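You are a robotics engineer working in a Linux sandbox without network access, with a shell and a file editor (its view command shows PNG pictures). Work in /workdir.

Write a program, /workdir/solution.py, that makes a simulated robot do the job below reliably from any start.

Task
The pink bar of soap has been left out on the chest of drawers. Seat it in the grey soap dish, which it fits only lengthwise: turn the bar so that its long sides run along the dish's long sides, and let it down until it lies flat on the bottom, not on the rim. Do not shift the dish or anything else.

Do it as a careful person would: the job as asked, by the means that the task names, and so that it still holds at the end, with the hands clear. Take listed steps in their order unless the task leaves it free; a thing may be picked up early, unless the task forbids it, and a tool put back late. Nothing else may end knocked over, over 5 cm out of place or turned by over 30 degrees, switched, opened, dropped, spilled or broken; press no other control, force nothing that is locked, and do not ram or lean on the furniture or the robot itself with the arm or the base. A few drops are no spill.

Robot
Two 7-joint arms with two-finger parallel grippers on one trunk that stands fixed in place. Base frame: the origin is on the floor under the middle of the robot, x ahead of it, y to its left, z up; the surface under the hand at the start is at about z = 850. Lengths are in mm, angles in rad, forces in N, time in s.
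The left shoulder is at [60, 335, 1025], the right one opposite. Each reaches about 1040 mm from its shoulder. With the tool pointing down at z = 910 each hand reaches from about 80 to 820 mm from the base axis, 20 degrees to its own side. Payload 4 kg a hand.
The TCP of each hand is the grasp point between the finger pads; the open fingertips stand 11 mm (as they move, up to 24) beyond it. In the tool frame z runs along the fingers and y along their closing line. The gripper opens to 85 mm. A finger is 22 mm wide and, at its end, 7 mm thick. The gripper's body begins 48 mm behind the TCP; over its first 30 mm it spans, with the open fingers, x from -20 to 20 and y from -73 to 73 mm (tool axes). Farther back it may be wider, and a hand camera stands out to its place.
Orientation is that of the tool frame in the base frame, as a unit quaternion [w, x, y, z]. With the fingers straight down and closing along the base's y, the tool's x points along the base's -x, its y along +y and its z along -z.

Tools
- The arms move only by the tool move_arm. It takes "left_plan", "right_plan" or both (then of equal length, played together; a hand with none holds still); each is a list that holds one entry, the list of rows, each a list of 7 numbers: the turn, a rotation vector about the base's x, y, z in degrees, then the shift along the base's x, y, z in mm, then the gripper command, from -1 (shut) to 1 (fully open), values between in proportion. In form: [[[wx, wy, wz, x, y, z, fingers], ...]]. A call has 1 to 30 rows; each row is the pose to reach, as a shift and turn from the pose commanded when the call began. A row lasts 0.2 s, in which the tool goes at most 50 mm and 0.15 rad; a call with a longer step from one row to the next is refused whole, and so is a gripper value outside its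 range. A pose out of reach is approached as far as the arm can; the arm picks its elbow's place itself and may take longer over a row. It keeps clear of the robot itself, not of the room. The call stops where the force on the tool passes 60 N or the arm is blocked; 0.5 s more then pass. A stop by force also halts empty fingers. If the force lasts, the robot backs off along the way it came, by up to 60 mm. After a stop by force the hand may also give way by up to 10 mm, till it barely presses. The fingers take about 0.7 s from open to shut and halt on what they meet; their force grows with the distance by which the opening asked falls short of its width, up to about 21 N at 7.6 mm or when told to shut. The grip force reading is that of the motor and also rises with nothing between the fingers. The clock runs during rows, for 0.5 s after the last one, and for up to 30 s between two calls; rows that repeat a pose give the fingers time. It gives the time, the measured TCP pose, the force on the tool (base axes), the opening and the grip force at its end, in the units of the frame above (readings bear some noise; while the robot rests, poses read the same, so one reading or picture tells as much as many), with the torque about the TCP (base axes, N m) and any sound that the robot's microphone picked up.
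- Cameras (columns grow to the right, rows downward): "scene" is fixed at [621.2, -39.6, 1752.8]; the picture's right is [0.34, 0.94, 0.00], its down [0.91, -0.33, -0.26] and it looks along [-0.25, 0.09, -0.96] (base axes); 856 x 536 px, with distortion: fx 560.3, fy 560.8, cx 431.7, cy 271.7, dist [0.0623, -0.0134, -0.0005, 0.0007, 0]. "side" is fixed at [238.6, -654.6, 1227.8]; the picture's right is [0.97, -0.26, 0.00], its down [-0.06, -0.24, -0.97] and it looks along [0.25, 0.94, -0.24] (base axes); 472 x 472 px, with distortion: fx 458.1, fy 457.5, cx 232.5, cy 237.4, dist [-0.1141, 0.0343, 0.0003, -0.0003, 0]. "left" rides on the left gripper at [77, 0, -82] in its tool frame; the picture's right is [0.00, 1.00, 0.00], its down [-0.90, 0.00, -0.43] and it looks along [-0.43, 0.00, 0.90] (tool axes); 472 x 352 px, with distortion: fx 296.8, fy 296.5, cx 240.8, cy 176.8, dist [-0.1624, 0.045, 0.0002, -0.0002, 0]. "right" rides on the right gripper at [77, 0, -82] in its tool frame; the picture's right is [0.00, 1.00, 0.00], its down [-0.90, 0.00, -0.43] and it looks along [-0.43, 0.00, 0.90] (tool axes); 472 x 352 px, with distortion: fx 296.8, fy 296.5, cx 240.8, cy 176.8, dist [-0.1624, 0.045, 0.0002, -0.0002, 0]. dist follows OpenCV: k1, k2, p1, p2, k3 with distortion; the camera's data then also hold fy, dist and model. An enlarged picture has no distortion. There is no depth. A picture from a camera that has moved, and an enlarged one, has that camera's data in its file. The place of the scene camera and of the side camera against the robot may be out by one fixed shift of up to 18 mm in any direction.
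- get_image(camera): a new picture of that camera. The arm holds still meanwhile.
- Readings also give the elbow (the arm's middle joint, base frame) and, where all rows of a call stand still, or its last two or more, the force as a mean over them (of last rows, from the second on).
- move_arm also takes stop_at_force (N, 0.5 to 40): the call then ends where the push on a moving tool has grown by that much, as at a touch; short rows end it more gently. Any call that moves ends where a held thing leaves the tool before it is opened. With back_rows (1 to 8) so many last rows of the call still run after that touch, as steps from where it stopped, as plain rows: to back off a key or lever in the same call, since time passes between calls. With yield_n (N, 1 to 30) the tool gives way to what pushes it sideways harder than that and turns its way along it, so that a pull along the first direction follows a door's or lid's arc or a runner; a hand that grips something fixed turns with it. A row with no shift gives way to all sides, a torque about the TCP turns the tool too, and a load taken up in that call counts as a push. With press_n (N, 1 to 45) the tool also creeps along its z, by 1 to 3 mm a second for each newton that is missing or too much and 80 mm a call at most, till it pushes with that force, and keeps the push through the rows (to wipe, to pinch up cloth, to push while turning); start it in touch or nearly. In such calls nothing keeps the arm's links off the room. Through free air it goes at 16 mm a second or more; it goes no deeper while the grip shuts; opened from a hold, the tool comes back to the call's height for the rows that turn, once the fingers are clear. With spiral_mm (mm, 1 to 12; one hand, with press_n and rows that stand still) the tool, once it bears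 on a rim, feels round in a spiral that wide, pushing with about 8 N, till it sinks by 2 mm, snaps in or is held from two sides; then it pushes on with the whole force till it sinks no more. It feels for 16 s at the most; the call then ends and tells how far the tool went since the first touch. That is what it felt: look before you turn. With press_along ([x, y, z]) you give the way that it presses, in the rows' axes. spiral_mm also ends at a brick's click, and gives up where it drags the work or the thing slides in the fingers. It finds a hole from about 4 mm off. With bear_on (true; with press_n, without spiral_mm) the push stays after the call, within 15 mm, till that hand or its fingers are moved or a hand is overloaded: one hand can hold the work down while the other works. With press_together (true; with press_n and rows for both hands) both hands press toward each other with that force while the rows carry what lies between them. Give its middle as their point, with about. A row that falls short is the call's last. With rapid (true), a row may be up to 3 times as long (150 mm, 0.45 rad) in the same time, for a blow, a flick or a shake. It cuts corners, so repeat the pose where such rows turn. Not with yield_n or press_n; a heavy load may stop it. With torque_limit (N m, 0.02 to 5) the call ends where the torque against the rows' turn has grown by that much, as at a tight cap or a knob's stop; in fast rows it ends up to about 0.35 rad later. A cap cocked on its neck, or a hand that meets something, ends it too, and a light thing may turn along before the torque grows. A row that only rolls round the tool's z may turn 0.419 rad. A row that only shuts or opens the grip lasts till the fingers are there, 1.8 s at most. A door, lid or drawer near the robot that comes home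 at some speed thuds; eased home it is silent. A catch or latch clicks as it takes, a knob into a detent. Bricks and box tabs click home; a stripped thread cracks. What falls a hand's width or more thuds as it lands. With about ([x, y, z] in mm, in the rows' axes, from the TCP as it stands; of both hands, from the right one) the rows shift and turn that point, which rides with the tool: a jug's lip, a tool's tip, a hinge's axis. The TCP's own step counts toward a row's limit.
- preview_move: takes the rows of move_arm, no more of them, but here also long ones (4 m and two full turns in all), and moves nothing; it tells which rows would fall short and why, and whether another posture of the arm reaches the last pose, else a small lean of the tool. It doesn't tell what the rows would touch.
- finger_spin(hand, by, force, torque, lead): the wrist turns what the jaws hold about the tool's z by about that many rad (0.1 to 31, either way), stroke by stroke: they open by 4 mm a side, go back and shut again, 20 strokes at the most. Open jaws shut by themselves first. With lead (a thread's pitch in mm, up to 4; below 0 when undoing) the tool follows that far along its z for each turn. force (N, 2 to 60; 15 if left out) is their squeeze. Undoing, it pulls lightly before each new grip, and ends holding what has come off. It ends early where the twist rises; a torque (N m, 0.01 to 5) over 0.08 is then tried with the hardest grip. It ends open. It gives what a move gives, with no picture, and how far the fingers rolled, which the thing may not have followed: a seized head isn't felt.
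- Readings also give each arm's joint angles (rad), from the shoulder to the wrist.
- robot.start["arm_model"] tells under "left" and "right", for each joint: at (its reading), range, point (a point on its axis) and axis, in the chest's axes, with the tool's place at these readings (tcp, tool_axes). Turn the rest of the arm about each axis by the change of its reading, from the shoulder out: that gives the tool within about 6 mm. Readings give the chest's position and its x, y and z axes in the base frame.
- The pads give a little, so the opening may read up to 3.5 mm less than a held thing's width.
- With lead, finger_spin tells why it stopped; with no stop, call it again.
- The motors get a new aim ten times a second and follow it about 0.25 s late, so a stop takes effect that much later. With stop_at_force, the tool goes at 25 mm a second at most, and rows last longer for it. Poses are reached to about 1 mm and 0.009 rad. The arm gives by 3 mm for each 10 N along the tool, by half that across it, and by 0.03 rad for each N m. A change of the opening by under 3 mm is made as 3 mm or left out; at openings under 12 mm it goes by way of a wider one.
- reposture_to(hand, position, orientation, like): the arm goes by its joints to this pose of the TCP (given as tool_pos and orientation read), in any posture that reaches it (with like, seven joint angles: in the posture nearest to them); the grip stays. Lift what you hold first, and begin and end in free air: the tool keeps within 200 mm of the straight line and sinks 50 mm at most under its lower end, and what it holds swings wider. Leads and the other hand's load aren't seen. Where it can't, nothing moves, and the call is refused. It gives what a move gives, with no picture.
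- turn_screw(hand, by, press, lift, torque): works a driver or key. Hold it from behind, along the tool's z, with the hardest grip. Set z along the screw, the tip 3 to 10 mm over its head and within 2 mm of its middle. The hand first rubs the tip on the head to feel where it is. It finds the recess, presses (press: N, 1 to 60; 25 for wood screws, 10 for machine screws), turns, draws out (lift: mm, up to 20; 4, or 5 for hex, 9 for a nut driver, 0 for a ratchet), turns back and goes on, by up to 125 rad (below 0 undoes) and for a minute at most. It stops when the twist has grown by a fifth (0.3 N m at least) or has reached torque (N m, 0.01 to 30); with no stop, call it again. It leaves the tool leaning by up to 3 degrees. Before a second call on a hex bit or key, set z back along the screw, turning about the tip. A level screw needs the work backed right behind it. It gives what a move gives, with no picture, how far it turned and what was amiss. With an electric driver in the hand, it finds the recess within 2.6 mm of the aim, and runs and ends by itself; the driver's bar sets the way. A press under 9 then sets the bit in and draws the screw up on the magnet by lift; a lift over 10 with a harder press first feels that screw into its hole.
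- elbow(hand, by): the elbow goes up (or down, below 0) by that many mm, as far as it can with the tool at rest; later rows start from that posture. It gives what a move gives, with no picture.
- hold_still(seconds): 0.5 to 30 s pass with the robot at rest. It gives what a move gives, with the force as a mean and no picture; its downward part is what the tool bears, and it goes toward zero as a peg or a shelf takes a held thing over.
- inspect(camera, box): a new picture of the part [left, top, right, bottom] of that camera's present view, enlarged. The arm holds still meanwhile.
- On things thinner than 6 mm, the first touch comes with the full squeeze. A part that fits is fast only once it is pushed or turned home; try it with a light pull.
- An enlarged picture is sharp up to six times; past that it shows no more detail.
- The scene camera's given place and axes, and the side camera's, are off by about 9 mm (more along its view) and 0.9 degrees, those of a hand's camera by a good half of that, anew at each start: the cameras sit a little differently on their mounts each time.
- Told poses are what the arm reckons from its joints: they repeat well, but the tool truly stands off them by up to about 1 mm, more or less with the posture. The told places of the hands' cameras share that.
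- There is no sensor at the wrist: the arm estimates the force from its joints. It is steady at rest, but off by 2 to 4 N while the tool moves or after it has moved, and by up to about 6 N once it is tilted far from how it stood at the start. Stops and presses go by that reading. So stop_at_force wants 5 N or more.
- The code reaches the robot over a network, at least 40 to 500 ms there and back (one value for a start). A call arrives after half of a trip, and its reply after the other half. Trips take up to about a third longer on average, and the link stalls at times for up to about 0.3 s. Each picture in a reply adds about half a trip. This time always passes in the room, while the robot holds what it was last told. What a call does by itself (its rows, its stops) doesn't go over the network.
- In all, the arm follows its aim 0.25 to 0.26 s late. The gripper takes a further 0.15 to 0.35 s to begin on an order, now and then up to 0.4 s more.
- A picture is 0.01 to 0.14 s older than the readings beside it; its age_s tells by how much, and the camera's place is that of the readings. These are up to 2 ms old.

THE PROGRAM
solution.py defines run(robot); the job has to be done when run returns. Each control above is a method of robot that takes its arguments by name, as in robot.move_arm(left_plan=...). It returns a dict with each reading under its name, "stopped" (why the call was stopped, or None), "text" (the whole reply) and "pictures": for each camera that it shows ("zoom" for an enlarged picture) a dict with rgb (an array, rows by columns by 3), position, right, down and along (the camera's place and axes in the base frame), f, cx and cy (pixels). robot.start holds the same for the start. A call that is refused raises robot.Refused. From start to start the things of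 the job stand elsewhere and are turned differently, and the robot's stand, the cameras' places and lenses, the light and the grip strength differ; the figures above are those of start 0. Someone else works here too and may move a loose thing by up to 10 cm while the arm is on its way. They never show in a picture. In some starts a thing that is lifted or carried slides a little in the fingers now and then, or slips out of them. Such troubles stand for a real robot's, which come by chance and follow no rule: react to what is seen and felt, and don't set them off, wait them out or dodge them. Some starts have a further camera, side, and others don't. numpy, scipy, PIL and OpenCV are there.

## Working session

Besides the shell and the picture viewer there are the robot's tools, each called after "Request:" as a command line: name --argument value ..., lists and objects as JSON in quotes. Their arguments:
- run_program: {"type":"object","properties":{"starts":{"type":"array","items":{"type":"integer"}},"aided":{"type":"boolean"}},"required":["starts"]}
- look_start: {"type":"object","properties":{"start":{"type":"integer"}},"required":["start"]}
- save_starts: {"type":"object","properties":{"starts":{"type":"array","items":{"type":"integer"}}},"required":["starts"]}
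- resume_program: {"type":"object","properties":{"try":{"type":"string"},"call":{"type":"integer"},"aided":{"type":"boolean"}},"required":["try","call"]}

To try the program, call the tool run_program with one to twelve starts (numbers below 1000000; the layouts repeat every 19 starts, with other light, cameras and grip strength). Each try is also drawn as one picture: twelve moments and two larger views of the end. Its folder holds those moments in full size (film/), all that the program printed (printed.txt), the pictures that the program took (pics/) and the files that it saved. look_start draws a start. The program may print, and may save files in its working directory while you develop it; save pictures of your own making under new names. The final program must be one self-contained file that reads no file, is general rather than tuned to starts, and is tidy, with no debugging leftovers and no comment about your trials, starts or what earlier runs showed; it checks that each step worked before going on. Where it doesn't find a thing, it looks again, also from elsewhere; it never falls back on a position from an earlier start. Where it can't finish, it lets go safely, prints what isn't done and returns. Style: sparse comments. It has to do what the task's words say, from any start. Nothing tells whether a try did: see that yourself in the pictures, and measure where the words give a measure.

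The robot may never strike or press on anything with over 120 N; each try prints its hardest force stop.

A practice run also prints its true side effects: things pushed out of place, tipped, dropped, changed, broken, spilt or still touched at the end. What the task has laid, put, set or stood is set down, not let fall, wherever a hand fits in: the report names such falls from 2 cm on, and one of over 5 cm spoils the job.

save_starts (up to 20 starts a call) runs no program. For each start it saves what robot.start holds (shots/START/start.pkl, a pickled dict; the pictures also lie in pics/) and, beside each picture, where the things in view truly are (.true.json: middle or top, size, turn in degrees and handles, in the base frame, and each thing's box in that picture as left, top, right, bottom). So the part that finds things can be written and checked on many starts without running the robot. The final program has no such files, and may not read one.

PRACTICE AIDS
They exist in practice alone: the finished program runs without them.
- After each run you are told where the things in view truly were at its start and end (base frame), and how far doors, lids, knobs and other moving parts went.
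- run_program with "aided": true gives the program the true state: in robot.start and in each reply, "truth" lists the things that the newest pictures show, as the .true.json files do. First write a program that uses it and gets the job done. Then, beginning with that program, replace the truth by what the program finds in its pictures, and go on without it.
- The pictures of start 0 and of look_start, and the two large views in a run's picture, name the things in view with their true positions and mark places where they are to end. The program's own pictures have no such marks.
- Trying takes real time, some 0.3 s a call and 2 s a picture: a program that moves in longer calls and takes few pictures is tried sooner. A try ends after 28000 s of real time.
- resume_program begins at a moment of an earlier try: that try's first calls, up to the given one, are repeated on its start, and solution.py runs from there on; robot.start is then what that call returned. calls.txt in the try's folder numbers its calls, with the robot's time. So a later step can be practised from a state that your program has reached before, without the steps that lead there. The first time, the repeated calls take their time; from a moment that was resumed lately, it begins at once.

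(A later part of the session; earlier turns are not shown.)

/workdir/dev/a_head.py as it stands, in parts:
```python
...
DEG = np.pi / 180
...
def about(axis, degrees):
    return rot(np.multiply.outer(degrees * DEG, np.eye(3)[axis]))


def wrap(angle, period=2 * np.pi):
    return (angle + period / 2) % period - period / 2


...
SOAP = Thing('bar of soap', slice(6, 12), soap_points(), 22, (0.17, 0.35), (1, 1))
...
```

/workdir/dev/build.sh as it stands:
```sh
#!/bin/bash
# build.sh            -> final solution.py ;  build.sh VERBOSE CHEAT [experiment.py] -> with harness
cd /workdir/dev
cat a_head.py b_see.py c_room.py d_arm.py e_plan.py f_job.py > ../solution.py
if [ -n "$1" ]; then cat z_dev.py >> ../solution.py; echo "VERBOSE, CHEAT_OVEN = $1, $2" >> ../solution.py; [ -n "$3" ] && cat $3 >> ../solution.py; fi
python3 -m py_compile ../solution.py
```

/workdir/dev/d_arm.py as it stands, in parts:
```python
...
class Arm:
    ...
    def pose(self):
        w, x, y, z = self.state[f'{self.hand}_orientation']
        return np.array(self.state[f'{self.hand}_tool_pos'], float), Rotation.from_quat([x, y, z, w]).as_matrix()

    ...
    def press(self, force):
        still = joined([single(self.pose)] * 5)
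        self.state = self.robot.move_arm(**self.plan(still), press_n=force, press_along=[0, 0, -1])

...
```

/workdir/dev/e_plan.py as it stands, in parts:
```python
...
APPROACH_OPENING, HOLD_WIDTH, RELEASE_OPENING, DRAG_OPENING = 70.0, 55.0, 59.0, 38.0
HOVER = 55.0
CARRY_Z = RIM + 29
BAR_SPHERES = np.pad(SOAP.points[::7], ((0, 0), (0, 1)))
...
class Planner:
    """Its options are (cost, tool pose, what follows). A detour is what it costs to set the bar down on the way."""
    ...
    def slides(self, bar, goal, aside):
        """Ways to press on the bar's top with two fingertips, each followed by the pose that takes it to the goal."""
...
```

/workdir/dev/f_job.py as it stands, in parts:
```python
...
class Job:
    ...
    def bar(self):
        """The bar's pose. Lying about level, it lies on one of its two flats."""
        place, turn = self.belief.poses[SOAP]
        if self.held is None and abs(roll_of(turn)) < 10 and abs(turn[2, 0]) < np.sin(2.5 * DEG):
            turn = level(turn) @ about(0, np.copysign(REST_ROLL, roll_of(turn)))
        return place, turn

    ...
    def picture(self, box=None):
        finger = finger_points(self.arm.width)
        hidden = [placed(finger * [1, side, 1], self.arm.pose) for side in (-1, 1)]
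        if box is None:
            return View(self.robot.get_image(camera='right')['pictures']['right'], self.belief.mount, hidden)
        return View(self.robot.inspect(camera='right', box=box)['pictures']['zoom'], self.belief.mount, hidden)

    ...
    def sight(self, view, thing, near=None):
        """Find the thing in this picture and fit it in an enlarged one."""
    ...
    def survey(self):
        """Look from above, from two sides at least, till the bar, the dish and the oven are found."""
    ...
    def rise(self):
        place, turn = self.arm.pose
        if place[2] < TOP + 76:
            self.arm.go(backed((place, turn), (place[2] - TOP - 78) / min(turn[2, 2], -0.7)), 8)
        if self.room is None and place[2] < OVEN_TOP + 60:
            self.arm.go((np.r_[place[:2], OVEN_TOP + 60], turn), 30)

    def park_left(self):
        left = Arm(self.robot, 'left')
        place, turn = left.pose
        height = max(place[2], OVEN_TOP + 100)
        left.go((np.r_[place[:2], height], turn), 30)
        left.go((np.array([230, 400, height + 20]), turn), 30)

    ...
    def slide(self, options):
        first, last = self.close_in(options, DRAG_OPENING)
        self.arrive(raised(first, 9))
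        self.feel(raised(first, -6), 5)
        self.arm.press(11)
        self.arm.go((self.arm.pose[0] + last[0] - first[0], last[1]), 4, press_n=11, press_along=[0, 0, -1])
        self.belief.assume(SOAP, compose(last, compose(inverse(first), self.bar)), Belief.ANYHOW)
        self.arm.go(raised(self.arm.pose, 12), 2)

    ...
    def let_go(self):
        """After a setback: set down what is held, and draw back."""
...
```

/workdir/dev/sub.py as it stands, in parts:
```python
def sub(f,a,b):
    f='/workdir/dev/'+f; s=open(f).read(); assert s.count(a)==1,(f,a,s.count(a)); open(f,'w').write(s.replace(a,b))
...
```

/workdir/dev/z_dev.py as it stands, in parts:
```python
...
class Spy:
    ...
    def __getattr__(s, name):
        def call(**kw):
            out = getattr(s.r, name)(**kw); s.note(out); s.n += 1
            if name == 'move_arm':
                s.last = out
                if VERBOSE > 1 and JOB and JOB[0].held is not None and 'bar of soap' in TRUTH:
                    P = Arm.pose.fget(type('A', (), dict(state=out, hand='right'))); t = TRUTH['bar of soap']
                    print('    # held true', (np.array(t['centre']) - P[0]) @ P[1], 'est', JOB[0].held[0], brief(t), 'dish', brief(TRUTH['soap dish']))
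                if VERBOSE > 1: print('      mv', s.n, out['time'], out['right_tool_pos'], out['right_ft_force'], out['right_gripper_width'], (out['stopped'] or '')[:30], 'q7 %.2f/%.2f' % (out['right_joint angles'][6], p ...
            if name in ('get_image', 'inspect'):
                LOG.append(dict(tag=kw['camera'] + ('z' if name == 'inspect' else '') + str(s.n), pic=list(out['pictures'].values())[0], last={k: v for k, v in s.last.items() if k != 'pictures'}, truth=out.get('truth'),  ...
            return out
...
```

Request:
run_program --starts '[38,41,43,45,46]'

```text
start 38: the program ran to its end; ended at 167 s after 102 calls; force stops 0; side effects: none; picture: runs/017_start38/film.png
truly, at the start (base frame, mm): bar of soap middle [411.0, 73.0, 865.0], turned -3.0 degrees; soap dish middle [670.0, 33.0, 862.0], turned -91.0 degrees; mini oven temperature dial middle [383.0, 159.0, 1042.0], turned to -0.0 degrees (shut 0.0, open 270.0); mini oven timer dial middle [383.0, 159.0, 944.0], turned to 0.0 degrees (shut 0.0, open 270.0); mini oven door middle [397.0, 379.0, 993.0], turned to -0.0 degrees (shut 0.0, open 88.0); polymer clay bear middle [451.0, -106.0, 857.0], turned -100.0 degrees; small baking tin middle [450.0, -71.0, 857.0], turned 90.0 degrees; polymer clay heart middle [449.0, -36.0, 857.0], turned -100.0 degrees; dial middle [650.0, -201.0, 898.0], turned to 0.0 degrees (shut 0.0, open 355.0); kitchen timer middle [650.0, -201.0, 867.0], turned -90.0 degrees; mini oven plug middle [838.0, -50.0, 1050.0], turned -90.0 degrees
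truly, at the end (base frame, mm): bar of soap middle [671.0, 35.0, 874.0], turned -93.0 degrees; soap dish middle [670.0, 33.0, 862.0], turned -91.0 degrees; mini oven plug middle [838.0, -50.0, 1050.0], turned -90.0 degrees; mini oven door middle [397.0, 379.0, 993.0], turned to -0.0 degrees (shut 0.0, open 88.0); dial middle [650.0, -201.0, 898.0], turned to 0.0 degrees (shut 0.0, open 355.0); mini oven cord middle [793.0, 23.0, 890.0]; mini oven temperature dial middle [383.0, 159.0, 1042.0], turned to -0.0 degrees (shut 0.0, open 270.0); kitchen timer middle [650.0, -201.0, 867.0], turned -90.0 degrees; polymer clay heart middle [449.0, -36.0, 857.0], turned -100.0 degrees; small baking tin middle [450.0, -71.0, 857.0], turned 90.0 degrees; polymer clay bear middle [451.0, -106.0, 857.0], turned -100.0 degrees; mini oven timer dial middle [383.0, 159.0, 944.0], turned to 0.0 degrees (shut 0.0, open 270.0)
truly, parts that move: mini oven temperature dial turns from 0 (shut) to 270 (open) degrees: -0 at the start, -0 to -0 on the way, -0 at the end; mini oven timer dial turns from 0 (shut) to 270 (open) degrees: 0 at the start, 0 to 0 on the way, 0 at the end; mini oven door turns from 0 (shut) to 88 (open) degrees: -0 at the start, -0 to -0 on the way, -0 at the end; dial turns from 0 (shut) to 355 (open) degrees: 0 at the start, 0 to 0 on the way, 0 at the end; top chest drawer slides from 0 (shut) to 393 (open) mm: 0 at the start, 0 to 0 on the way, 0 at the end; second chest drawer slides from 0 (shut) to 393 (open) mm: 0 at the start, 0 to 0 on the way, 0 at the end
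Setback: the arm stopped on its way.
The bar of soap lies flat in the dish.

start 41: the program ran to its end; ended at 75 s after 53 calls; force stops 0; side effects: none; picture: runs/017_start41/film.png
truly, at the start (base frame, mm): bar of soap middle [605.0, 115.0, 865.0], turned -74.0 degrees; soap dish middle [753.0, -148.0, 862.0], turned 149.0 degrees; mini oven door middle [397.0, 429.0, 993.0], turned to -0.0 degrees (shut 0.0, open 88.0); polymer clay bear middle [421.0, -85.0, 857.0], turned -100.0 degrees; dial middle [620.0, -180.0, 898.0], turned to 0.0 degrees (shut 0.0, open 355.0); small baking tin middle [420.0, -50.0, 857.0], turned 90.0 degrees; polymer clay heart middle [419.0, -15.0, 857.0], turned -100.0 degrees; kitchen timer middle [620.0, -180.0, 867.0], turned -90.0 degrees; mini oven temperature dial middle [383.0, 208.0, 1042.0], turned to -0.0 degrees (shut 0.0, open 270.0); mini oven timer dial middle [383.0, 208.0, 944.0], turned to 0.0 degrees (shut 0.0, open 270.0)
truly, at the end (base frame, mm): bar of soap middle [754.0, -145.0, 874.0], turned 149.0 degrees; soap dish middle [753.0, -148.0, 862.0], turned 149.0 degrees; dial middle [620.0, -180.0, 898.0], turned to 0.0 degrees (shut 0.0, open 355.0); mini oven plug middle [838.0, 0.0, 1050.0], turned -90.0 degrees; mini oven door middle [397.0, 429.0, 993.0], turned to -0.0 degrees (shut 0.0, open 88.0); mini oven temperature dial middle [383.0, 208.0, 1042.0], turned to -0.0 degrees (shut 0.0, open 270.0); kitchen timer middle [620.0, -180.0, 867.0], turned -90.0 degrees; mini oven timer dial middle [383.0, 208.0, 944.0], turned to 0.0 degrees (shut 0.0, open 270.0); mini oven cord middle [793.0, 72.0, 890.0]; plug middle [779.0, -500.0, 873.0], turned -90.0 degrees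; polymer clay bear middle [421.0, -85.0, 857.0], turned -100.0 degrees; small baking tin middle [420.0, -50.0, 857.0], turned 90.0 degrees
truly, parts that move: mini oven door turns from 0 (shut) to 88 (open) degrees: -0 at the start, -0 to -0 on the way, -0 at the end; dial turns from 0 (shut) to 355 (open) degrees: 0 at the start, 0 to 0 on the way, 0 at the end; mini oven temperature dial turns from 0 (shut) to 270 (open) degrees: -0 at the start, -0 to -0 on the way, -0 at the end; mini oven timer dial turns from 0 (shut) to 270 (open) degrees: 0 at the start, 0 to 0 on the way, 0 at the end; top chest drawer slides from 0 (shut) to 393 (open) mm: 0 at the start, 0 to 0 on the way, 0 at the end; second chest drawer slides from 0 (shut) to 393 (open) mm: 0 at the start, 0 to 0 on the way, 0 at the end
The bar of soap lies flat in the dish.

start 43: the program ran to its end; ended at 73 s after 64 calls; force stops 0; side effects: none; picture: runs/017_start43/film.png
truly, at the start (base frame, mm): bar of soap middle [657.0, 64.0, 865.0], turned -36.0 degrees; soap dish middle [798.0, -62.0, 862.0], turned 101.0 degrees; mini oven temperature dial middle [583.0, 159.0, 1042.0], turned to -0.0 degrees (shut 0.0, open 270.0); mini oven timer dial middle [583.0, 159.0, 944.0], turned to 0.0 degrees (shut 0.0, open 270.0); polymer clay bear middle [615.0, -135.0, 857.0], turned -100.0 degrees; small baking tin middle [614.0, -100.0, 857.0], turned 90.0 degrees; polymer clay heart middle [613.0, -65.0, 857.0], turned -100.0 degrees; mini oven door middle [597.0, 379.0, 993.0], turned to -0.0 degrees (shut 0.0, open 88.0)
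truly, at the end (base frame, mm): bar of soap middle [808.0, -64.0, 874.0], turned -81.0 degrees; soap dish middle [798.0, -62.0, 862.0], turned 101.0 degrees; dial middle [814.0, -230.0, 898.0], turned to 0.0 degrees (shut 0.0, open 355.0); polymer clay bear middle [615.0, -135.0, 857.0], turned -100.0 degrees; kitchen timer middle [814.0, -230.0, 867.0], turned -90.0 degrees; small baking tin middle [614.0, -100.0, 857.0], turned 90.0 degrees; polymer clay heart middle [613.0, -65.0, 857.0], turned -100.0 degrees; mini oven plug middle [1038.0, -50.0, 1050.0], turned -90.0 degrees; mini oven temperature dial middle [583.0, 159.0, 1042.0], turned to -0.0 degrees (shut 0.0, open 270.0); mini oven timer dial middle [583.0, 159.0, 944.0], turned to 0.0 degrees (shut 0.0, open 270.0); mini oven cord middle [993.0, 22.0, 890.0]; mini oven door middle [597.0, 379.0, 993.0], turned to -0.0 degrees (shut 0.0, open 88.0)
truly, parts that move: mini oven temperature dial turns from 0 (shut) to 270 (open) degrees: -0 at the start, -0 to -0 on the way, -0 at the end; mini oven timer dial turns from 0 (shut) to 270 (open) degrees: 0 at the start, 0 to 0 on the way, 0 at the end; mini oven door turns from 0 (shut) to 88 (open) degrees: -0 at the start, -0 to -0 on the way, -0 at the end; dial turns from 0 (shut) to 355 (open) degrees: 0 at the start, 0 to 0 on the way, 0 at the end; top chest drawer slides from 0 (shut) to 393 (open) mm: 0 at the start, 0 to 0 on the way, 0 at the end; second chest drawer slides from 0 (shut) to 393 (open) mm: 0 at the start, 0 to 0 on the way, 0 at the end
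The bar of soap lies flat in the dish.

start 45: the program ran to its end; ended at 106 s after 73 calls; force stops 0; side effects: none; picture: runs/017_start45/film.png
truly, at the start (base frame, mm): bar of soap middle [561.0, 178.0, 865.0], turned -20.0 degrees; soap dish middle [555.0, 44.0, 862.0], turned 106.0 degrees; mini oven temperature dial middle [383.0, 259.0, 1042.0], turned to -0.0 degrees (shut 0.0, open 270.0); mini oven timer dial middle [383.0, 259.0, 944.0], turned to 0.0 degrees (shut 0.0, open 270.0); mini oven door middle [397.0, 479.0, 993.0], turned to -0.0 degrees (shut 0.0, open 88.0); polymer clay bear middle [390.0, -35.0, 857.0], turned -100.0 degrees; small baking tin middle [389.0, 0.0, 857.0], turned 90.0 degrees; polymer clay heart middle [388.0, 35.0, 857.0], turned -100.0 degrees; dial middle [589.0, -130.0, 898.0], turned to 0.0 degrees (shut 0.0, open 355.0); kitchen timer middle [589.0, -130.0, 867.0], turned -90.0 degrees
truly, at the end (base frame, mm): bar of soap middle [553.0, 44.0, 874.0], turned -74.0 degrees; soap dish middle [555.0, 44.0, 862.0], turned 106.0 degrees; mini oven temperature dial middle [383.0, 259.0, 1042.0], turned to -0.0 degrees (shut 0.0, open 270.0); mini oven door middle [397.0, 479.0, 993.0], turned to -0.0 degrees (shut 0.0, open 88.0); dial middle [589.0, -130.0, 898.0], turned to 0.0 degrees (shut 0.0, open 355.0); kitchen timer middle [589.0, -130.0, 867.0], turned -90.0 degrees; polymer clay bear middle [390.0, -35.0, 857.0], turned -100.0 degrees; polymer clay heart middle [388.0, 35.0, 857.0], turned -100.0 degrees; mini oven timer dial middle [383.0, 259.0, 944.0], turned to 0.0 degrees (shut 0.0, open 270.0); small baking tin middle [389.0, 0.0, 857.0], turned 90.0 degrees;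 mini oven cord middle [793.0, 122.0, 890.0]
truly, parts that move: mini oven temperature dial turns from 0 (shut) to 270 (open) degrees: -0 at the start, -0 to -0 on the way, -0 at the end; mini oven timer dial turns from 0 (shut) to 270 (open) degrees: 0 at the start, 0 to 0 on the way, 0 at the end; mini oven door turns from 0 (shut) to 88 (open) degrees: -0 at the start, -0 to -0 on the way, -0 at the end; dial turns from 0 (shut) to 355 (open) degrees: 0 at the start, 0 to 0 on the way, 0 at the end; top chest drawer slides from 0 (shut) to 393 (open) mm: 0 at the start, 0 to 0 on the way, 0 at the end; second chest drawer slides from 0 (shut) to 393 (open) mm: 0 at the start, 0 to 0 on the way, 0 at the end
The bar of soap lies flat in the dish.

start 46: the program ran to its end; ended at 125 s after 77 calls; force stops 0; side effects: none; picture: runs/017_start46/film.png
truly, at the start (base frame, mm): bar of soap middle [537.0, 277.0, 865.0], turned 14.0 degrees; soap dish middle [653.0, 100.0, 862.0], turned 90.0 degrees; mini oven temperature dial middle [383.0, 359.0, 1042.0], turned to -0.0 degrees (shut 0.0, open 270.0); mini oven timer dial middle [383.0, 359.0, 944.0], turned to 0.0 degrees (shut 0.0, open 270.0); polymer clay bear middle [524.0, 65.0, 857.0], turned -100.0 degrees; small baking tin middle [523.0, 100.0, 857.0], turned 90.0 degrees; mini oven door middle [397.0, 579.0, 993.0], turned to -0.0 degrees (shut 0.0, open 88.0); polymer clay heart middle [522.0, 135.0, 857.0], turned -100.0 degrees; dial middle [723.0, -30.0, 898.0], turned to 0.0 degrees (shut 0.0, open 355.0); kitchen timer middle [723.0, -30.0, 867.0], turned -90.0 degrees
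truly, at the end (base frame, mm): bar of soap middle [653.0, 101.0, 874.0], turned 91.0 degrees; soap dish middle [653.0, 100.0, 862.0], turned 90.0 degrees; mini oven temperature dial middle [383.0, 359.0, 1042.0], turned to -0.0 degrees (shut 0.0, open 270.0); mini oven plug middle [838.0, 150.0, 1050.0], turned -90.0 degrees; dial middle [723.0, -30.0, 898.0], turned to 0.0 degrees (shut 0.0, open 355.0); kitchen timer middle [723.0, -30.0, 867.0], turned -90.0 degrees; mini oven timer dial middle [383.0, 359.0, 944.0], turned to 0.0 degrees (shut 0.0, open 270.0); polymer clay bear middle [524.0, 65.0, 857.0], turned -100.0 degrees; small baking tin middle [523.0, 100.0, 857.0], turned 90.0 degrees; mini oven door middle [397.0, 579.0, 993.0], turned to -0.0 degrees (shut 0.0, open 88.0); polymer clay heart middle [522.0, 135.0, 857.0], turned -100.0 degrees; mini oven cord middle [793.0, 222.0, 890.0]
truly, parts that move: mini oven temperature dial turns from 0 (shut) to 270 (open) degrees: -0 at the start, -0 to -0 on the way, -0 at the end; mini oven timer dial turns from 0 (shut) to 270 (open) degrees: 0 at the start, 0 to 0 on the way, 0 at the end; mini oven door turns from 0 (shut) to 88 (open) degrees: -0 at the start, -0 to -0 on the way, -0 at the end; dial turns from 0 (shut) to 355 (open) degrees: 0 at the start, 0 to 0 on the way, 0 at the end; top chest drawer slides from 0 (shut) to 393 (open) mm: 0 at the start, 0 to 0 on the way, 0 at the end; second chest drawer slides from 0 (shut) to 393 (open) mm: 0 at the start, 0 to 0 on the way, 0 at the end
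The bar of soap lies flat in the dish.
```

View /workdir/runs/017_start43/film.png

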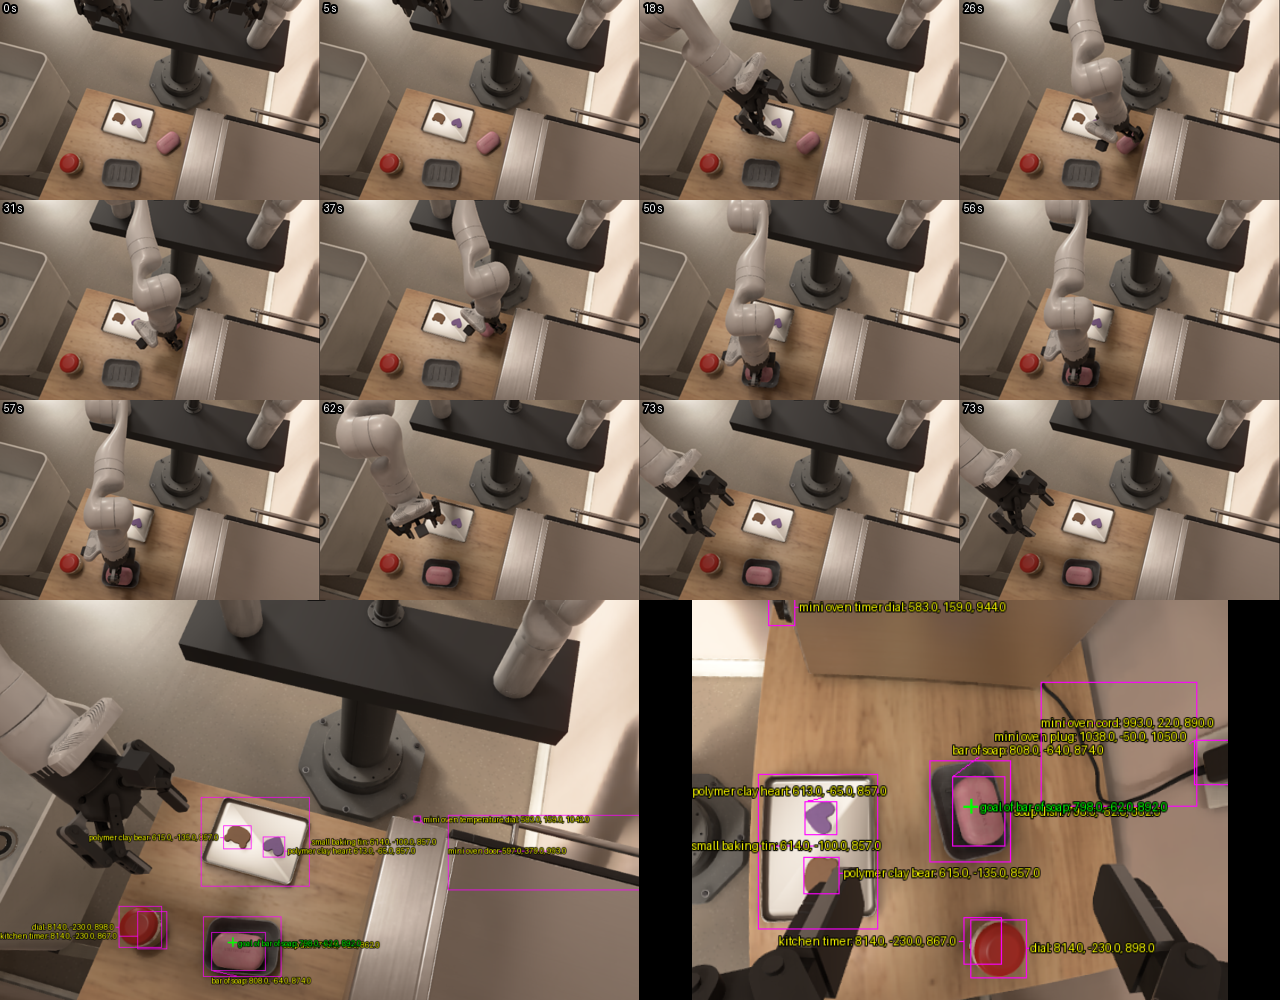

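```bash
cd /workdir; ls runs/017_start38 runs/017_start38/*/ | head -80; cut -c1-220 runs/017_start38/calls.txt | sed -n 1,110p
```

```text
runs/017_start38:
calls.txt
film
film.png
pics
printed.txt
solution.py

runs/017_start38/film/:
00_0s.png
01_10s.png
02_29s.png
03_41s.png
04_57s.png
05_72s.png
06_90s.png
07_102s.png
08_118s.png
09_131s.png
10_153s.png
11_167s.png

runs/017_start38/pics/:
000_left.json
000_left.png
000_right.json
000_right.png
000_scene.json
000_scene.png
000_side.json
000_side.png
004_scene.json
004_scene.png
007_right.json
007_right.png
008_zoom.json
008_zoom.png
009_zoom.json
009_zoom.png
013_right.json
013_right.png
014_zoom.json
014_zoom.png
015_zoom.json
015_zoom.png
021_right.json
021_right.png
022_zoom.json
022_zoom.png
026_right.json
026_right.png
036_right.json
036_right.png
037_zoom.json
037_zoom.png
038_scene.json
038_scene.png
043_right.json
043_right.png
044_zoom.json
044_zoom.png
045_zoom.json
045_zoom.png
049_right.json
049_right.png
050_zoom.json
050_zoom.png
051_zoom.json
051_zoom.png
058_right.json
058_right.png
059_zoom.json
059_zoom.png
062_right.json
062_right.png
074_scene.json
074_scene.png
079_right.json
079_right.png
080_zoom.json
1 1.1 s move_arm
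2 3.7 s move_arm
3 4.8 s move_arm
4 5.1 s get_image
5 6.1 s preview_move
6 8.4 s move_arm
7 8.7 s get_image
8 9.5 s inspect
9 10.2 s inspect
10 10.7 s preview_move
11 14.1 s move_arm
12 14.4 s get_image
13 15.1 s inspect
14 15.8 s inspect
15 19.9 s preview_move
16 22.5 s move_arm
17 24.3 s move_arm
18 24.6 s get_image
19 25.3 s inspect
20 28.8 s move_arm
21 30.8 s move_arm
22 31.1 s get_image
23 33.0 s move_arm
24 34.8 s move_arm
25 40.8 s move_arm
26 46.8 s move_arm
27 49.0 s move_arm
28 50.4 s move_arm
29 50.8 s get_image
30 51.5 s inspect
31 52.0 s get_image
32 53.1 s preview_move
33 55.9 s move_arm
34 57.5 s move_arm
35 57.8 s get_image
36 58.6 s inspect
37 59.4 s inspect
38 59.9 s preview_move
39 63.3 s move_arm
40 63.6 s get_image
41 64.3 s inspect
42 65.1 s inspect
43 67.2 s preview_move
44 72.1 s move_arm
45 76.7 s move_arm
46 78.3 s move_arm
47 78.6 s get_image
48 79.3 s inspect
49 80.9 s move_arm
50 83.2 s move_arm
51 83.5 s get_image
52 85.9 s move_arm
53 87.7 s move_arm
54 89.6 s preview_move
55 96.1 s move_arm
56 100.8 s move_arm
57 102.4 s move_arm
58 104.4 s move_arm
59 104.7 s get_image
60 105.7 s preview_move
61 110.0 s move_arm
62 111.7 s move_arm
63 112.0 s get_image
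64 112.7 s inspect
65 113.4 s inspect
66 113.9 s preview_move
67 117.3 s move_arm
68 117.6 s get_image
69 118.3 s inspect
70 119.1 s inspect
71 121.3 s preview_move
72 124.0 s move_arm
73 125.5 s move_arm
74 125.8 s get_image
75 126.4 s inspect
76 128.1 s move_arm
77 130.6 s move_arm
78 130.9 s get_image
79 133.2 s move_arm
80 135.0 s move_arm
81 135.7 s preview_move
82 141.5 s move_arm
83 141.8 s get_image
84 144.4 s move_arm
85 146.6 s move_arm
86 148.3 s move_arm
87 150.3 s move_arm
88 151.7 s move_arm
89 152.1 s get_image
90 152.8 s inspect
91 153.3 s get_image
92 154.3 s preview_move
93 157.7 s move_arm
94 159.1 s move_arm
95 159.4 s get_image
96 160.1 s inspect
97 160.9 s inspect
98 161.5 s preview_move
99 164.9 s move_arm
100 165.2 s get_image
101 165.9 s inspect
102 166.7 s inspect
```

```bash
cd /workdir; cp solution.py dev/safe_v1.py; dev/build.sh 2 0; sed -i "s/(out\['stopped'\] or '')\[:30\]/(out['stopped'] or '')[:130]/" dev/z_dev.py; dev/build.sh 2 0; grep -n "130" dev/z_dev.py | cut -c1-80
```

```text
22:                if VERBOSE > 1: print('      mv', s.n, out['time'], out['righ
```

Request:
run_program --starts '[38]' --aided true

```text
start 38: the program ran to its end; ended at 251 s after 160 calls; force stops 0; side effects: none; picture: runs/018_start38/film.png
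truly, at the start (base frame, mm): bar of soap middle [411.0, 73.0, 865.0], turned -3.0 degrees; soap dish middle [670.0, 33.0, 862.0], turned -91.0 degrees; mini oven temperature dial middle [383.0, 159.0, 1042.0], turned to -0.0 degrees (shut 0.0, open 270.0); mini oven timer dial middle [383.0, 159.0, 944.0], turned to 0.0 degrees (shut 0.0, open 270.0); mini oven door middle [397.0, 379.0, 993.0], turned to -0.0 degrees (shut 0.0, open 88.0); polymer clay bear middle [451.0, -106.0, 857.0], turned -100.0 degrees; small baking tin middle [450.0, -71.0, 857.0], turned 90.0 degrees; polymer clay heart middle [449.0, -36.0, 857.0], turned -100.0 degrees; dial middle [650.0, -201.0, 898.0], turned to 0.0 degrees (shut 0.0, open 355.0); kitchen timer middle [650.0, -201.0, 867.0], turned -90.0 degrees; mini oven plug middle [838.0, -50.0, 1050.0], turned -90.0 degrees
truly, at the end (base frame, mm): bar of soap middle [670.0, 33.0, 874.0], turned 89.0 degrees; soap dish middle [670.0, 33.0, 862.0], turned -91.0 degrees; mini oven plug middle [838.0, -50.0, 1050.0], turned -90.0 degrees; mini oven door middle [397.0, 379.0, 993.0], turned to -0.0 degrees (shut 0.0, open 88.0); dial middle [650.0, -201.0, 898.0], turned to 0.0 degrees (shut 0.0, open 355.0); mini oven cord middle [793.0, 23.0, 890.0]; mini oven temperature dial middle [383.0, 159.0, 1042.0], turned to -0.0 degrees (shut 0.0, open 270.0); kitchen timer middle [650.0, -201.0, 867.0], turned -90.0 degrees; polymer clay heart middle [449.0, -36.0, 857.0], turned -100.0 degrees; small baking tin middle [450.0, -71.0, 857.0], turned 90.0 degrees; polymer clay bear middle [451.0, -106.0, 857.0], turned -100.0 degrees; mini oven timer dial middle [383.0, 159.0, 944.0], turned to 0.0 degrees (shut 0.0, open 270.0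)
truly, parts that move: mini oven temperature dial turns from 0 (shut) to 270 (open) degrees: -0 at the start, -0 to -0 on the way, -0 at the end; mini oven timer dial turns from 0 (shut) to 270 (open) degrees: 0 at the start, 0 to 0 on the way, 0 at the end; mini oven door turns from 0 (shut) to 88 (open) degrees: -0 at the start, -0 to -0 on the way, -0 at the end; dial turns from 0 (shut) to 355 (open) degrees: 0 at the start, 0 to 0 on the way, 0 at the end; top chest drawer slides from 0 (shut) to 393 (open) mm: 0 at the start, 0 to 0 on the way, 0 at the end; second chest drawer slides from 0 (shut) to 393 (open) mm: 0 at the start, 0 to 0 on the way, 0 at the end
  oven 124.2 126.0
  slide t49 w 38.0 [409  68 865] y1 t0 [670  33 862] y-91 t0
  slide t98 w 38.0 [411  68 865] y13 t0 [670  33 862] y-91 t0
  slide t144 w 38.4 [410  70 865] y23 t0 [670  33 862] y-91 t0
  slide t185 w 38.4 [419  66 865] y29 t11 [670  33 862] y-91 t0
  pick t218 w 53.6 [420  66 903] y29 t6 [670  33 862] y-91 t0
  seat t236 w 59.6 [670  33 874] y89 t0 [670  33 862] y-91 t0
The bar of soap lies flat in the dish.
cpu 38
```

```bash
cd /workdir; grep -v "^    #" runs/018_start38/full.txt | cut -c1-200 | sed -n 1,135p
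```

```text
      mv 1 1.1 [426.3, -171.4, 1136.0] [0.1, 0.1, -0.2] 85.1  q7 2.58/2.73
      mv 2 3.7 [426.2, -171.4, 1136.1] [-0.4, 0.5, -1.4] 85.1  q7 2.58/2.73
      mv 3 4.8 [425.8, -171.7, 1165.1] [-1.2, 0.3, -1.9] 85.1  q7 2.59/2.73
      mv 6 8.3 [355.1, 9.5, 1189.3] [-1.0, -0.4, -1.0] 85.1  q7 2.02/2.18
    rightz8 soap err [-1.3  2.8 -0. ] 0.7 roll -6.5 pitch 0.1 /0 z 865
    rightz9 dish err [ 0.6  5.9 -0.1] 0.5 roll 0.1 pitch -0.1 /0 z 862
      mv 11 13.9 [538.0, 23.2, 1165.4] [-2.4, -1.0, -0.1] 85.1  q7 0.97/1.09
    rightz13 soap err [-0.3 -0.  -0. ] 0.7 roll -6.0 pitch 0.2 /0 z 865
    rightz14 dish err [ 0.2  2.  -0. ] 0.3 roll 0.1 pitch -0.2 /0 z 862
  oven 124.2 126.0
      mv 16 22.5 [409.7, 41.9, 947.1] [-2.9, 0.5, -0.2] 85.1  q7 1.35/1.71
      mv 17 24.3 [409.9, 42.0, 947.3] [-2.7, 0.7, -0.2] 38.0  q7 1.35/1.70
    rightz19 soap err [-0.1 -0.2 -0.1] 0.6 roll -6.4 pitch 0.2 /0 z 865
      mv 20 28.7 [410.0, 52.6, 932.0] [-2.1, -1.4, -1.9] 38.0  q7 1.36/1.76
      mv 21 30.8 [411.0, 74.0, 912.2] [-1.7, -0.3, -2.0] 38.0  q7 1.33/1.78
    right22 soap err [-0.  -0.2  0.2] 0.5 roll -6.5 pitch 0.2 /0 z 865
      mv 23 32.9 [410.5, 73.9, 904.2] [-1.2, -0.3, 0.4] 38.0 stopped in row 4 (right hand): the force on the tool changed by as much as was asked; the commanded pose now lies on the row's lin q7 1.34/
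      mv 24 34.7 [410.8, 74.5, 903.1] [-3.0, -2.3, 11.0] 38.4  q7 1.35/1.84
      mv 25 40.8 [410.4, 71.0, 904.0] [-3.2, 2.2, 11.6] 38.0  q7 1.52/1.90
      mv 26 46.8 [411.4, 64.2, 902.7] [-0.3, 2.1, 10.3] 38.4  q7 1.75/2.12
      mv 27 49.0 [409.3, 61.9, 907.6] [-3.6, 0.2, -1.1] 38.0  q7 1.74/2.11
  slide t49 w 38.0 [409  68 865] y1 t0 [670  33 862] y-91 t0
      mv 28 50.6 [419.0, 50.8, 927.7] [-2.8, 0.7, -1.0] 38.0  q7 1.74/2.09
    rightz30 soap err [0.3 0.1 0.8] 0.2 roll -10.3 pitch 1.9 /0 z 865
      mv 33 56.0 [342.7, 3.9, 1190.0] [-1.9, 0.7, -1.3] 38.0  q7 1.99/2.17
      mv 34 57.6 [342.7, 3.6, 1189.9] [-2.2, 0.2, -0.7] 85.1  q7 1.99/2.17
    rightz36 soap err [-0.5 -0.1  0. ] 0.6 roll -7.9 pitch 0.3 /0 z 865
    rightz37 dish err [ 0.4  1.9 -0.2] 0.3 roll 0.1 pitch -0.3 /0 z 862
      mv 39 63.4 [536.9, 14.8, 1165.4] [-3.6, -0.4, -1.2] 85.1  q7 0.95/1.11
    rightz41 soap err [-0.3  0.  -0.2] 0.7 roll -7.9 pitch 0.3 /0 z 865
    rightz42 dish err [ 0.3  2.1 -0.1] 0.2 roll 0.1 pitch -0.3 /0 z 862
      mv 44 71.6 [409.5, 29.0, 946.9] [-2.1, -0.3, -1.1] 85.1  q7 1.35/1.80
      mv 45 73.4 [409.8, 29.1, 947.3] [-2.1, -0.3, -1.2] 38.4  q7 1.35/1.79
    rightz47 soap err [-0.3 -0.2 -0.1] 0.7 roll -7.9 pitch 0.2 /0 z 865
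      mv 48 77.7 [409.6, 40.0, 931.0] [-2.4, -0.6, -0.3] 38.4  q7 1.33/1.81
      mv 49 79.8 [409.3, 60.9, 912.2] [-1.7, -1.3, -0.7] 38.4  q7 1.32/1.85
    right50 soap err [-0.  -0.2  0.1] 0.6 roll -8.0 pitch 0.4 /0 z 865
      mv 51 81.9 [409.8, 60.9, 904.4] [-2.0, -1.5, 0.1] 38.4 stopped in row 4 (right hand): the force on the tool changed by as much as was asked; the commanded pose now lies on the row's lin q7 1.31/
      mv 52 83.7 [410.0, 61.0, 903.7] [-2.3, -2.5, 11.2] 38.9  q7 1.32/1.88
      mv 53 90.1 [415.4, 63.0, 904.2] [-5.0, -1.6, 12.7] 35.6  q7 1.49/1.94
      mv 54 96.1 [426.4, 63.0, 901.9] [-4.2, -2.1, 11.5] 39.6  q7 1.73/2.14
      mv 55 98.3 [424.9, 62.7, 907.7] [-3.9, -0.8, -1.3] 38.0  q7 1.73/2.13
  slide t98 w 38.0 [411  68 865] y13 t0 [670  33 862] y-91 t0
      mv 56 99.9 [436.2, 52.5, 928.3] [-2.9, 0.3, -1.8] 38.0  q7 1.73/2.11
    rightz58 soap err [0.5 0.3 0.3] 0.0 roll -7.4 pitch -0.4 /0 z 865
      mv 61 105.3 [344.6, 3.7, 1190.2] [-0.9, 0.3, -0.4] 38.0  q7 1.96/2.18
      mv 62 107.1 [344.6, 3.9, 1189.8] [-1.0, 0.8, -0.4] 85.1  q7 1.96/2.18
    rightz64 soap err [-0.1  0.6  0. ] -0.1 roll -7.6 pitch -0.2 /0 z 865
    rightz65 dish err [ 0.6  2.2 -0.1] 0.2 roll 0.1 pitch -0.3 /0 z 862
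      mv 67 112.8 [538.2, 16.2, 1164.5] [-3.2, -0.1, -0.9] 85.1  q7 0.91/1.10
    rightz69 soap err [ 0.1  0.2 -0.2] -0.1 roll -9.3 pitch 0.1 /0 z 865
    rightz70 dish err [ 0.4  1.9 -0.1] 0.2 roll 0.1 pitch -0.3 /0 z 862
      mv 72 121.0 [419.3, 30.2, 947.4] [-2.6, -1.0, -1.4] 85.1  q7 1.40/1.88
      mv 73 122.9 [419.5, 30.2, 947.5] [-2.5, -1.1, -1.4] 38.4  q7 1.40/1.88
    rightz75 soap err [0.1 0.3 0.1] -0.0 roll -9.1 pitch 0.1 /0 z 865
      mv 76 127.3 [418.0, 40.9, 931.4] [-1.8, -1.3, 0.2] 38.4  q7 1.39/1.90
      mv 77 129.4 [413.1, 60.7, 912.7] [-2.3, -1.0, -1.6] 38.4  q7 1.37/1.91
    right78 soap err [0.2 0.5 0.3] -0.2 roll -9.1 pitch 0.3 /0 z 865
      mv 79 131.5 [412.2, 60.4, 904.7] [-2.3, 0.3, 0.4] 38.4 stopped in row 4 (right hand): the force on the tool changed by as much as was asked; the commanded pose now lies on the row's lin q7 1.38/
      mv 80 133.3 [412.2, 60.5, 903.7] [-3.8, -2.2, 11.4] 38.9  q7 1.38/1.95
      mv 81 137.7 [416.2, 62.2, 903.6] [-1.9, -1.2, 11.9] 38.9  q7 1.51/2.01
      mv 82 141.9 [415.8, 62.8, 903.7] [-1.9, -0.6, 11.6] 38.4  q7 1.66/2.13
      mv 83 144.1 [414.1, 61.7, 909.4] [-3.2, -0.4, -1.6] 38.4  q7 1.65/2.11
  slide t144 w 38.4 [410  70 865] y23 t0 [670  33 862] y-91 t0
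      mv 84 145.5 [423.7, 51.7, 928.0] [-2.9, 0.7, -1.6] 38.4  q7 1.66/2.09
    rightz86 soap err [ 0.6  0.4 -0.7] -0.3 roll -4.2 pitch 1.9 /0 z 865
      mv 89 150.9 [343.3, 6.3, 1189.9] [-0.4, 0.5, -1.7] 38.4  q7 1.92/2.17
      mv 90 152.6 [343.6, 6.4, 1189.5] [-0.4, 0.5, -1.8] 85.1  q7 1.91/2.17
    rightz92 soap err [ 0.7  0.6 -0.4] -0.2 roll -6.7 pitch -0.1 /0 z 865
    rightz93 dish err [ 0.6  1.8 -0.1] 0.2 roll 0.1 pitch -0.3 /0 z 862
      mv 95 158.4 [538.0, 17.7, 1165.3] [-1.7, -0.5, -2.1] 85.1  q7 0.88/1.10
    rightz97 soap err [ 0.5  0.2 -0.3] -0.1 roll -9.4 pitch 0.0 /0 z 865
    rightz98 dish err [ 0.4  1.6 -0.2] 0.2 roll 0.1 pitch -0.3 /0 z 862
      mv 100 166.2 [423.3, 39.4, 947.0] [-2.0, -0.7, -1.3] 85.1  q7 1.43/1.94
      mv 101 168.2 [423.3, 39.5, 946.9] [-2.4, -0.8, -1.5] 38.4  q7 1.43/1.94
    rightz103 soap err [ 0.6  0.7 -0.1] -0.1 roll -9.3 pitch 0.1 /0 z 865
      mv 104 172.4 [418.9, 50.4, 931.0] [-2.9, -0.7, -0.9] 38.4  q7 1.42/1.95
      mv 105 174.5 [411.3, 70.0, 913.0] [-2.0, -0.5, -1.3] 38.4  q7 1.40/1.96
    right106 soap err [ 0.8  0.6 -0.1] -0.3 roll -9.2 pitch 0.3 /0 z 865
      mv 107 176.6 [410.9, 69.4, 904.5] [-3.5, -0.2, -0.8] 38.4 stopped in row 4 (right hand): the force on the tool changed by as much as was asked; the commanded pose now lies on the row's lin q7 1.
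      mv 108 178.4 [411.7, 70.1, 903.5] [-4.1, -1.9, 10.9] 38.9  q7 1.41/1.99
      mv 109 182.8 [423.5, 66.0, 903.9] [-6.2, 0.0, 11.1] 38.4  q7 1.58/2.09
      mv 110 185.0 [424.3, 63.7, 908.5] [-3.3, -0.5, -1.8] 38.4  q7 1.57/2.08
  slide t185 w 38.4 [419  66 865] y29 t11 [670  33 862] y-91 t0
      mv 111 186.6 [433.2, 53.1, 928.7] [-3.2, -0.4, -1.4] 38.4  q7 1.57/2.06
    rightz113 soap err [ 0.9  0.2 -0. ] 0.1 roll -6.1 pitch 0.4 /11 z 865
      mv 116 192.1 [353.1, 1.6, 1189.8] [-0.5, 0.9, -2.2] 38.4  q7 1.90/2.19
      mv 117 193.7 [353.1, 1.7, 1189.6] [-0.6, 0.9, -2.0] 85.1  q7 1.90/2.19
    rightz119 soap err [ 0.7  0.3 -0.3] 0.2 roll -2.6 pitch -0.1 /11 z 865
    rightz120 dish err [ 0.5  1.7 -0.1] 0.1 roll 0.1 pitch -0.3 /0 z 862
      mv 122 199.4 [542.3, 12.9, 1163.9] [-2.1, -0.5, -1.1] 85.1  q7 0.87/1.11
    rightz124 soap err [ 0.5 -0.1 -0.3] 0.2 roll -4.3 pitch -0.3 /11 z 865
    rightz125 dish err [ 0.4  1.5 -0. ] 0.2 roll 0.1 pitch -0.3 /0 z 862
      mv 127 206.9 [381.9, 46.3, 917.1] [0.6, -1.4, -1.5] 85.1  q7 -0.94/-2.10
      mv 128 208.3 [381.9, 46.5, 916.0] [0.6, -1.2, -1.9] 70.4  q7 -0.94/-2.11
    rightz130 soap err [-0.1 -0.3 -0.9] 0.4 roll -2.6 pitch 0.1 /11 z 865
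      mv 131 210.9 [392.7, 51.8, 899.8] [-0.7, -1.4, -2.2] 70.4  q7 -0.94/-2.22
      mv 132 213.4 [412.5, 62.0, 872.9] [-0.1, -1.4, -1.5] 70.4  q7 -0.94/-2.41
    right133 soap err [-0.2 -0.  -0.9] 0.6 roll -2.4 pitch 0.1 /11 z 865
      mv 134 216.1 [412.4, 62.0, 873.3] [-0.2, -1.6, 1.2] 54.1  q7 -0.94/-2.41
      mv 135 217.9 [412.3, 62.2, 911.7] [-0.9, -0.2, -3.3] 53.6  q7 -0.91/-2.06
  pick t218 w 53.6 [420  66 903] y29 t6 [670  33 862] y-91 t0
      mv 137 223.6 [672.0, 27.7, 912.1] [-3.0, -1.2, -1.8] 53.1  q7 0.94/1.65
    right138 soap err [-0.2  0.8 -0.1] -0.1 roll -5.3 pitch -3.6 /5 z 896
    right138 dish err [0.1 0.6 0.1] 0.1 roll 0.1 pitch -0.3 /0 z 862
      mv 140 226.4 [669.5, 23.0, 918.7] [-2.7, -1.6, -3.4] 53.1  q7 0.97/1.74
    right141 soap err [ 0.3  1.7 -0.7] 0.0 roll -5.4 pitch -0.1 /7 z 904
    right141 dish err [0.2 0.6 0.1] 0.1 roll 0.1 pitch -0.3 /0 z 862
      mv 142 228.5 [669.1, 23.6, 911.6] [-3.0, -0.4, -1.1] 53.1  q7 0.98/1.77
      mv 143 230.3 [670.2, 23.9, 891.9] [-3.2, -0.5, 3.2] 53.1  q7 0.98/1.78
      mv 144 232.4 [670.2, 23.9, 891.8] [-3.2, -0.7, -0.4] 59.6  q7 0.98/1.78
      mv 145 234.3 [669.6, 13.4, 900.0] [-2.1, 0.0, -0.8] 59.6  q7 0.99/1.78
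      mv 146 236.1 [668.8, -13.2, 928.4] [-2.3, 0.4, -2.3] 59.6  q7 1.00/1.77
  seat t236 w 59.6 [670  33 874] y89 t0 [670  33 862] y-91 t0
    rightz148 soap err [-0.2  0.4  2. ] 0.7 roll -4.9 pitch -0.7 /0 z 874
      mv 151 241.9 [559.6, -57.6, 1197.2] [-1.8, 0.4, -1.5] 59.6  q7 2.09/2.52
      mv 152 243.3 [559.6, -57.3, 1197.3] [-2.0, 0.6, -1.4] 85.1  q7 2.09/2.52
    rightz154 soap err [-0.5  0.5  1.9] 0.7 roll -6.9 pitch -0.4 /0 z 874
    rightz155 dish err [0.1 0.5 0.1] -0.0 roll 0.2 pitch -0.4 /0 z 862
      mv 157 249.1 [642.1, -33.3, 1163.9] [-2.5, -0.9, -0.8] 85.1  q7 0.83/1.25
    rightz159 soap err [-0.2  0.6  2.1] 0.6 roll -6.5 pitch -0.4 /0 z 874
    rightz160 dish err [0.3 0.6 0.1] 0.0 roll 0.2 pitch -0.3 /0 z 862
The bar of soap lies flat in the dish.
cpu 38
```

View /workdir/runs/018_start38/film.png

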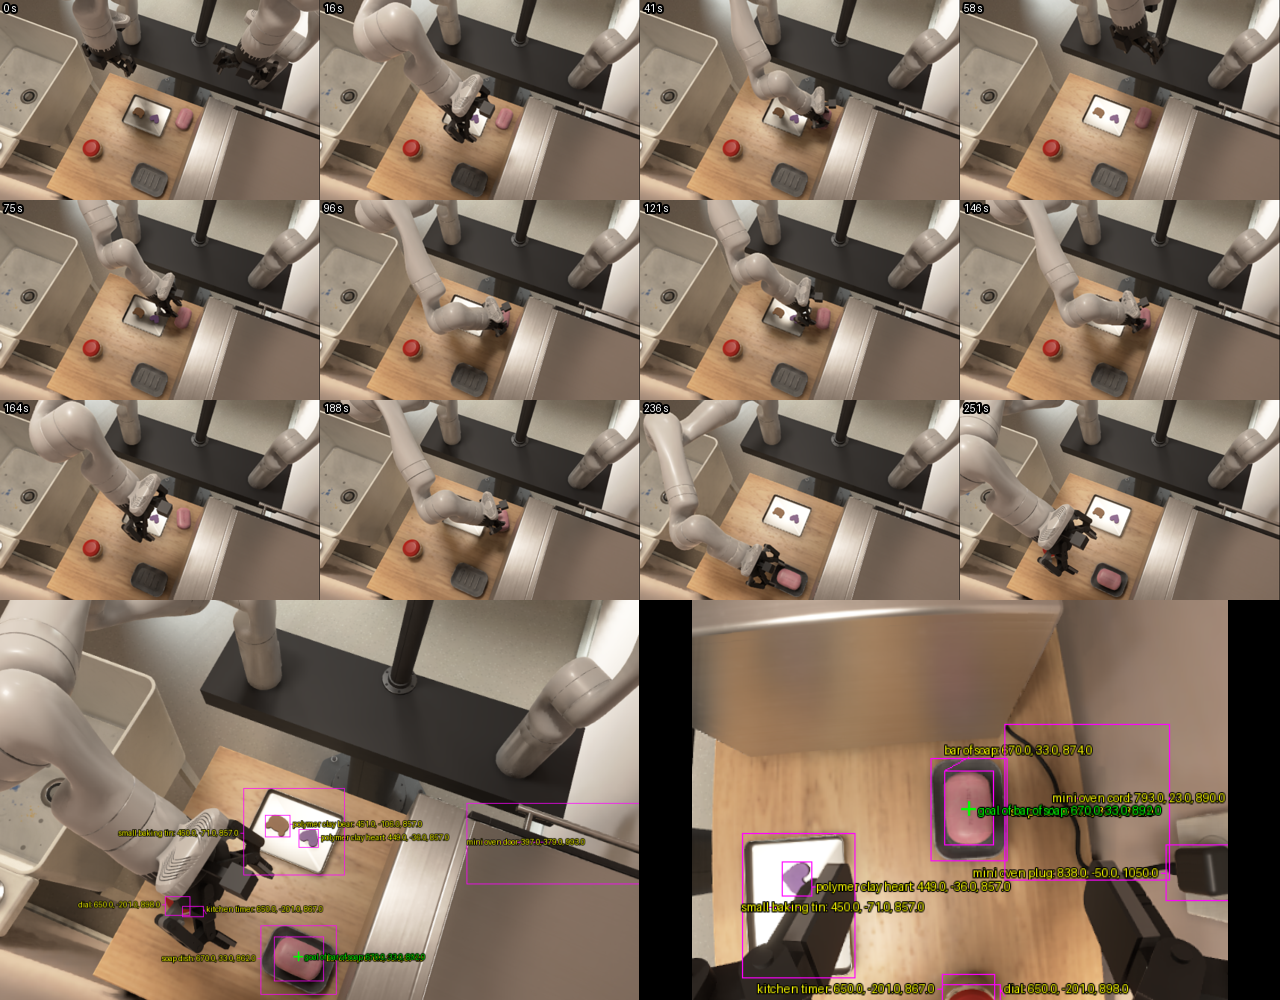

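```bash
cd /workdir/dev; python3 - <<'E'
from sub import *
sub('e_plan.py', "HOVER = 55.0\n", "HOVER, DRAG_FORCE = 55.0, 11\n")
sub('f_job.py', "self.arm.press(11)", "self.arm.press(DRAG_FORCE)")
sub('f_job.py', "press_n=11,", "press_n=DRAG_FORCE,")
E
cat sub.py
cat > x_slide.py <<'E'
def EXPERIMENT(robot):
    global DRAG_OPENING, DRAG_FORCE, VERBOSE
    job = Job(robot); job.park_left(); job.survey()
    planner = Planner(job.room, job.dish)
    V = VERBOSE
    for opening, force, aside in [(38, 11, 0), (38, 20, 0), (52, 11, 0), (52, 20, 0), (60, 15, 0), (38, 6, 0)]:
        DRAG_OPENING, DRAG_FORCE = float(opening), force
        for k in range(2):
            t0 = dict(TRUTH['bar of soap'])
            turn = 30 if wrap(t0['yaw'] - Y0, 180) < 10 else -30
            def options(bar):
                return planner.slides(bar, (bar[0], about(2, turn) @ bar[1]), aside)
            try:
                job.slide(options)
                job.rise(); job.sight(job.picture(), SOAP, job.bar[0])
            except Setback as e:
                print('setback', e); job.let_go(); job.survey()
            t1 = TRUTH['bar of soap']
            print('TRIAL', opening, force, aside, 'turn', turn, '->', '%.0f' % wrap(t1['yaw'] - t0['yaw'], 180), np.array(t1['centre']) - t0['centre'], 't', t0['tilt'], t1['tilt'], 'lean %.0f' % (np.arccos(-job.arm.pose[1][2, 2]) / DEG))
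Y0 = 0
for _n in ('slide',): setattr(Job, _n, getattr(Job, _n).__closure__[0].cell_contents)
E
./build.sh 2 0 x_slide.py; cd ..; python3 -c "import solution; print(solution.Job.slide)"
```

```text
def sub(f,a,b):
    f='/workdir/dev/'+f; s=open(f).read(); assert s.count(a)==1,(f,a,s.count(a)); open(f,'w').write(s.replace(a,b))
def cut(f,a,b,new):
    f='/workdir/dev/'+f; s=open(f).read(); assert s.count(a)==1,(f,a); i=s.index(a); j=s.index(b,i) if b else len(s); open(f,'w').write(s[:i]+new+s[j:])
<function Job.slide at 0x7f7fd503f4c0>
```

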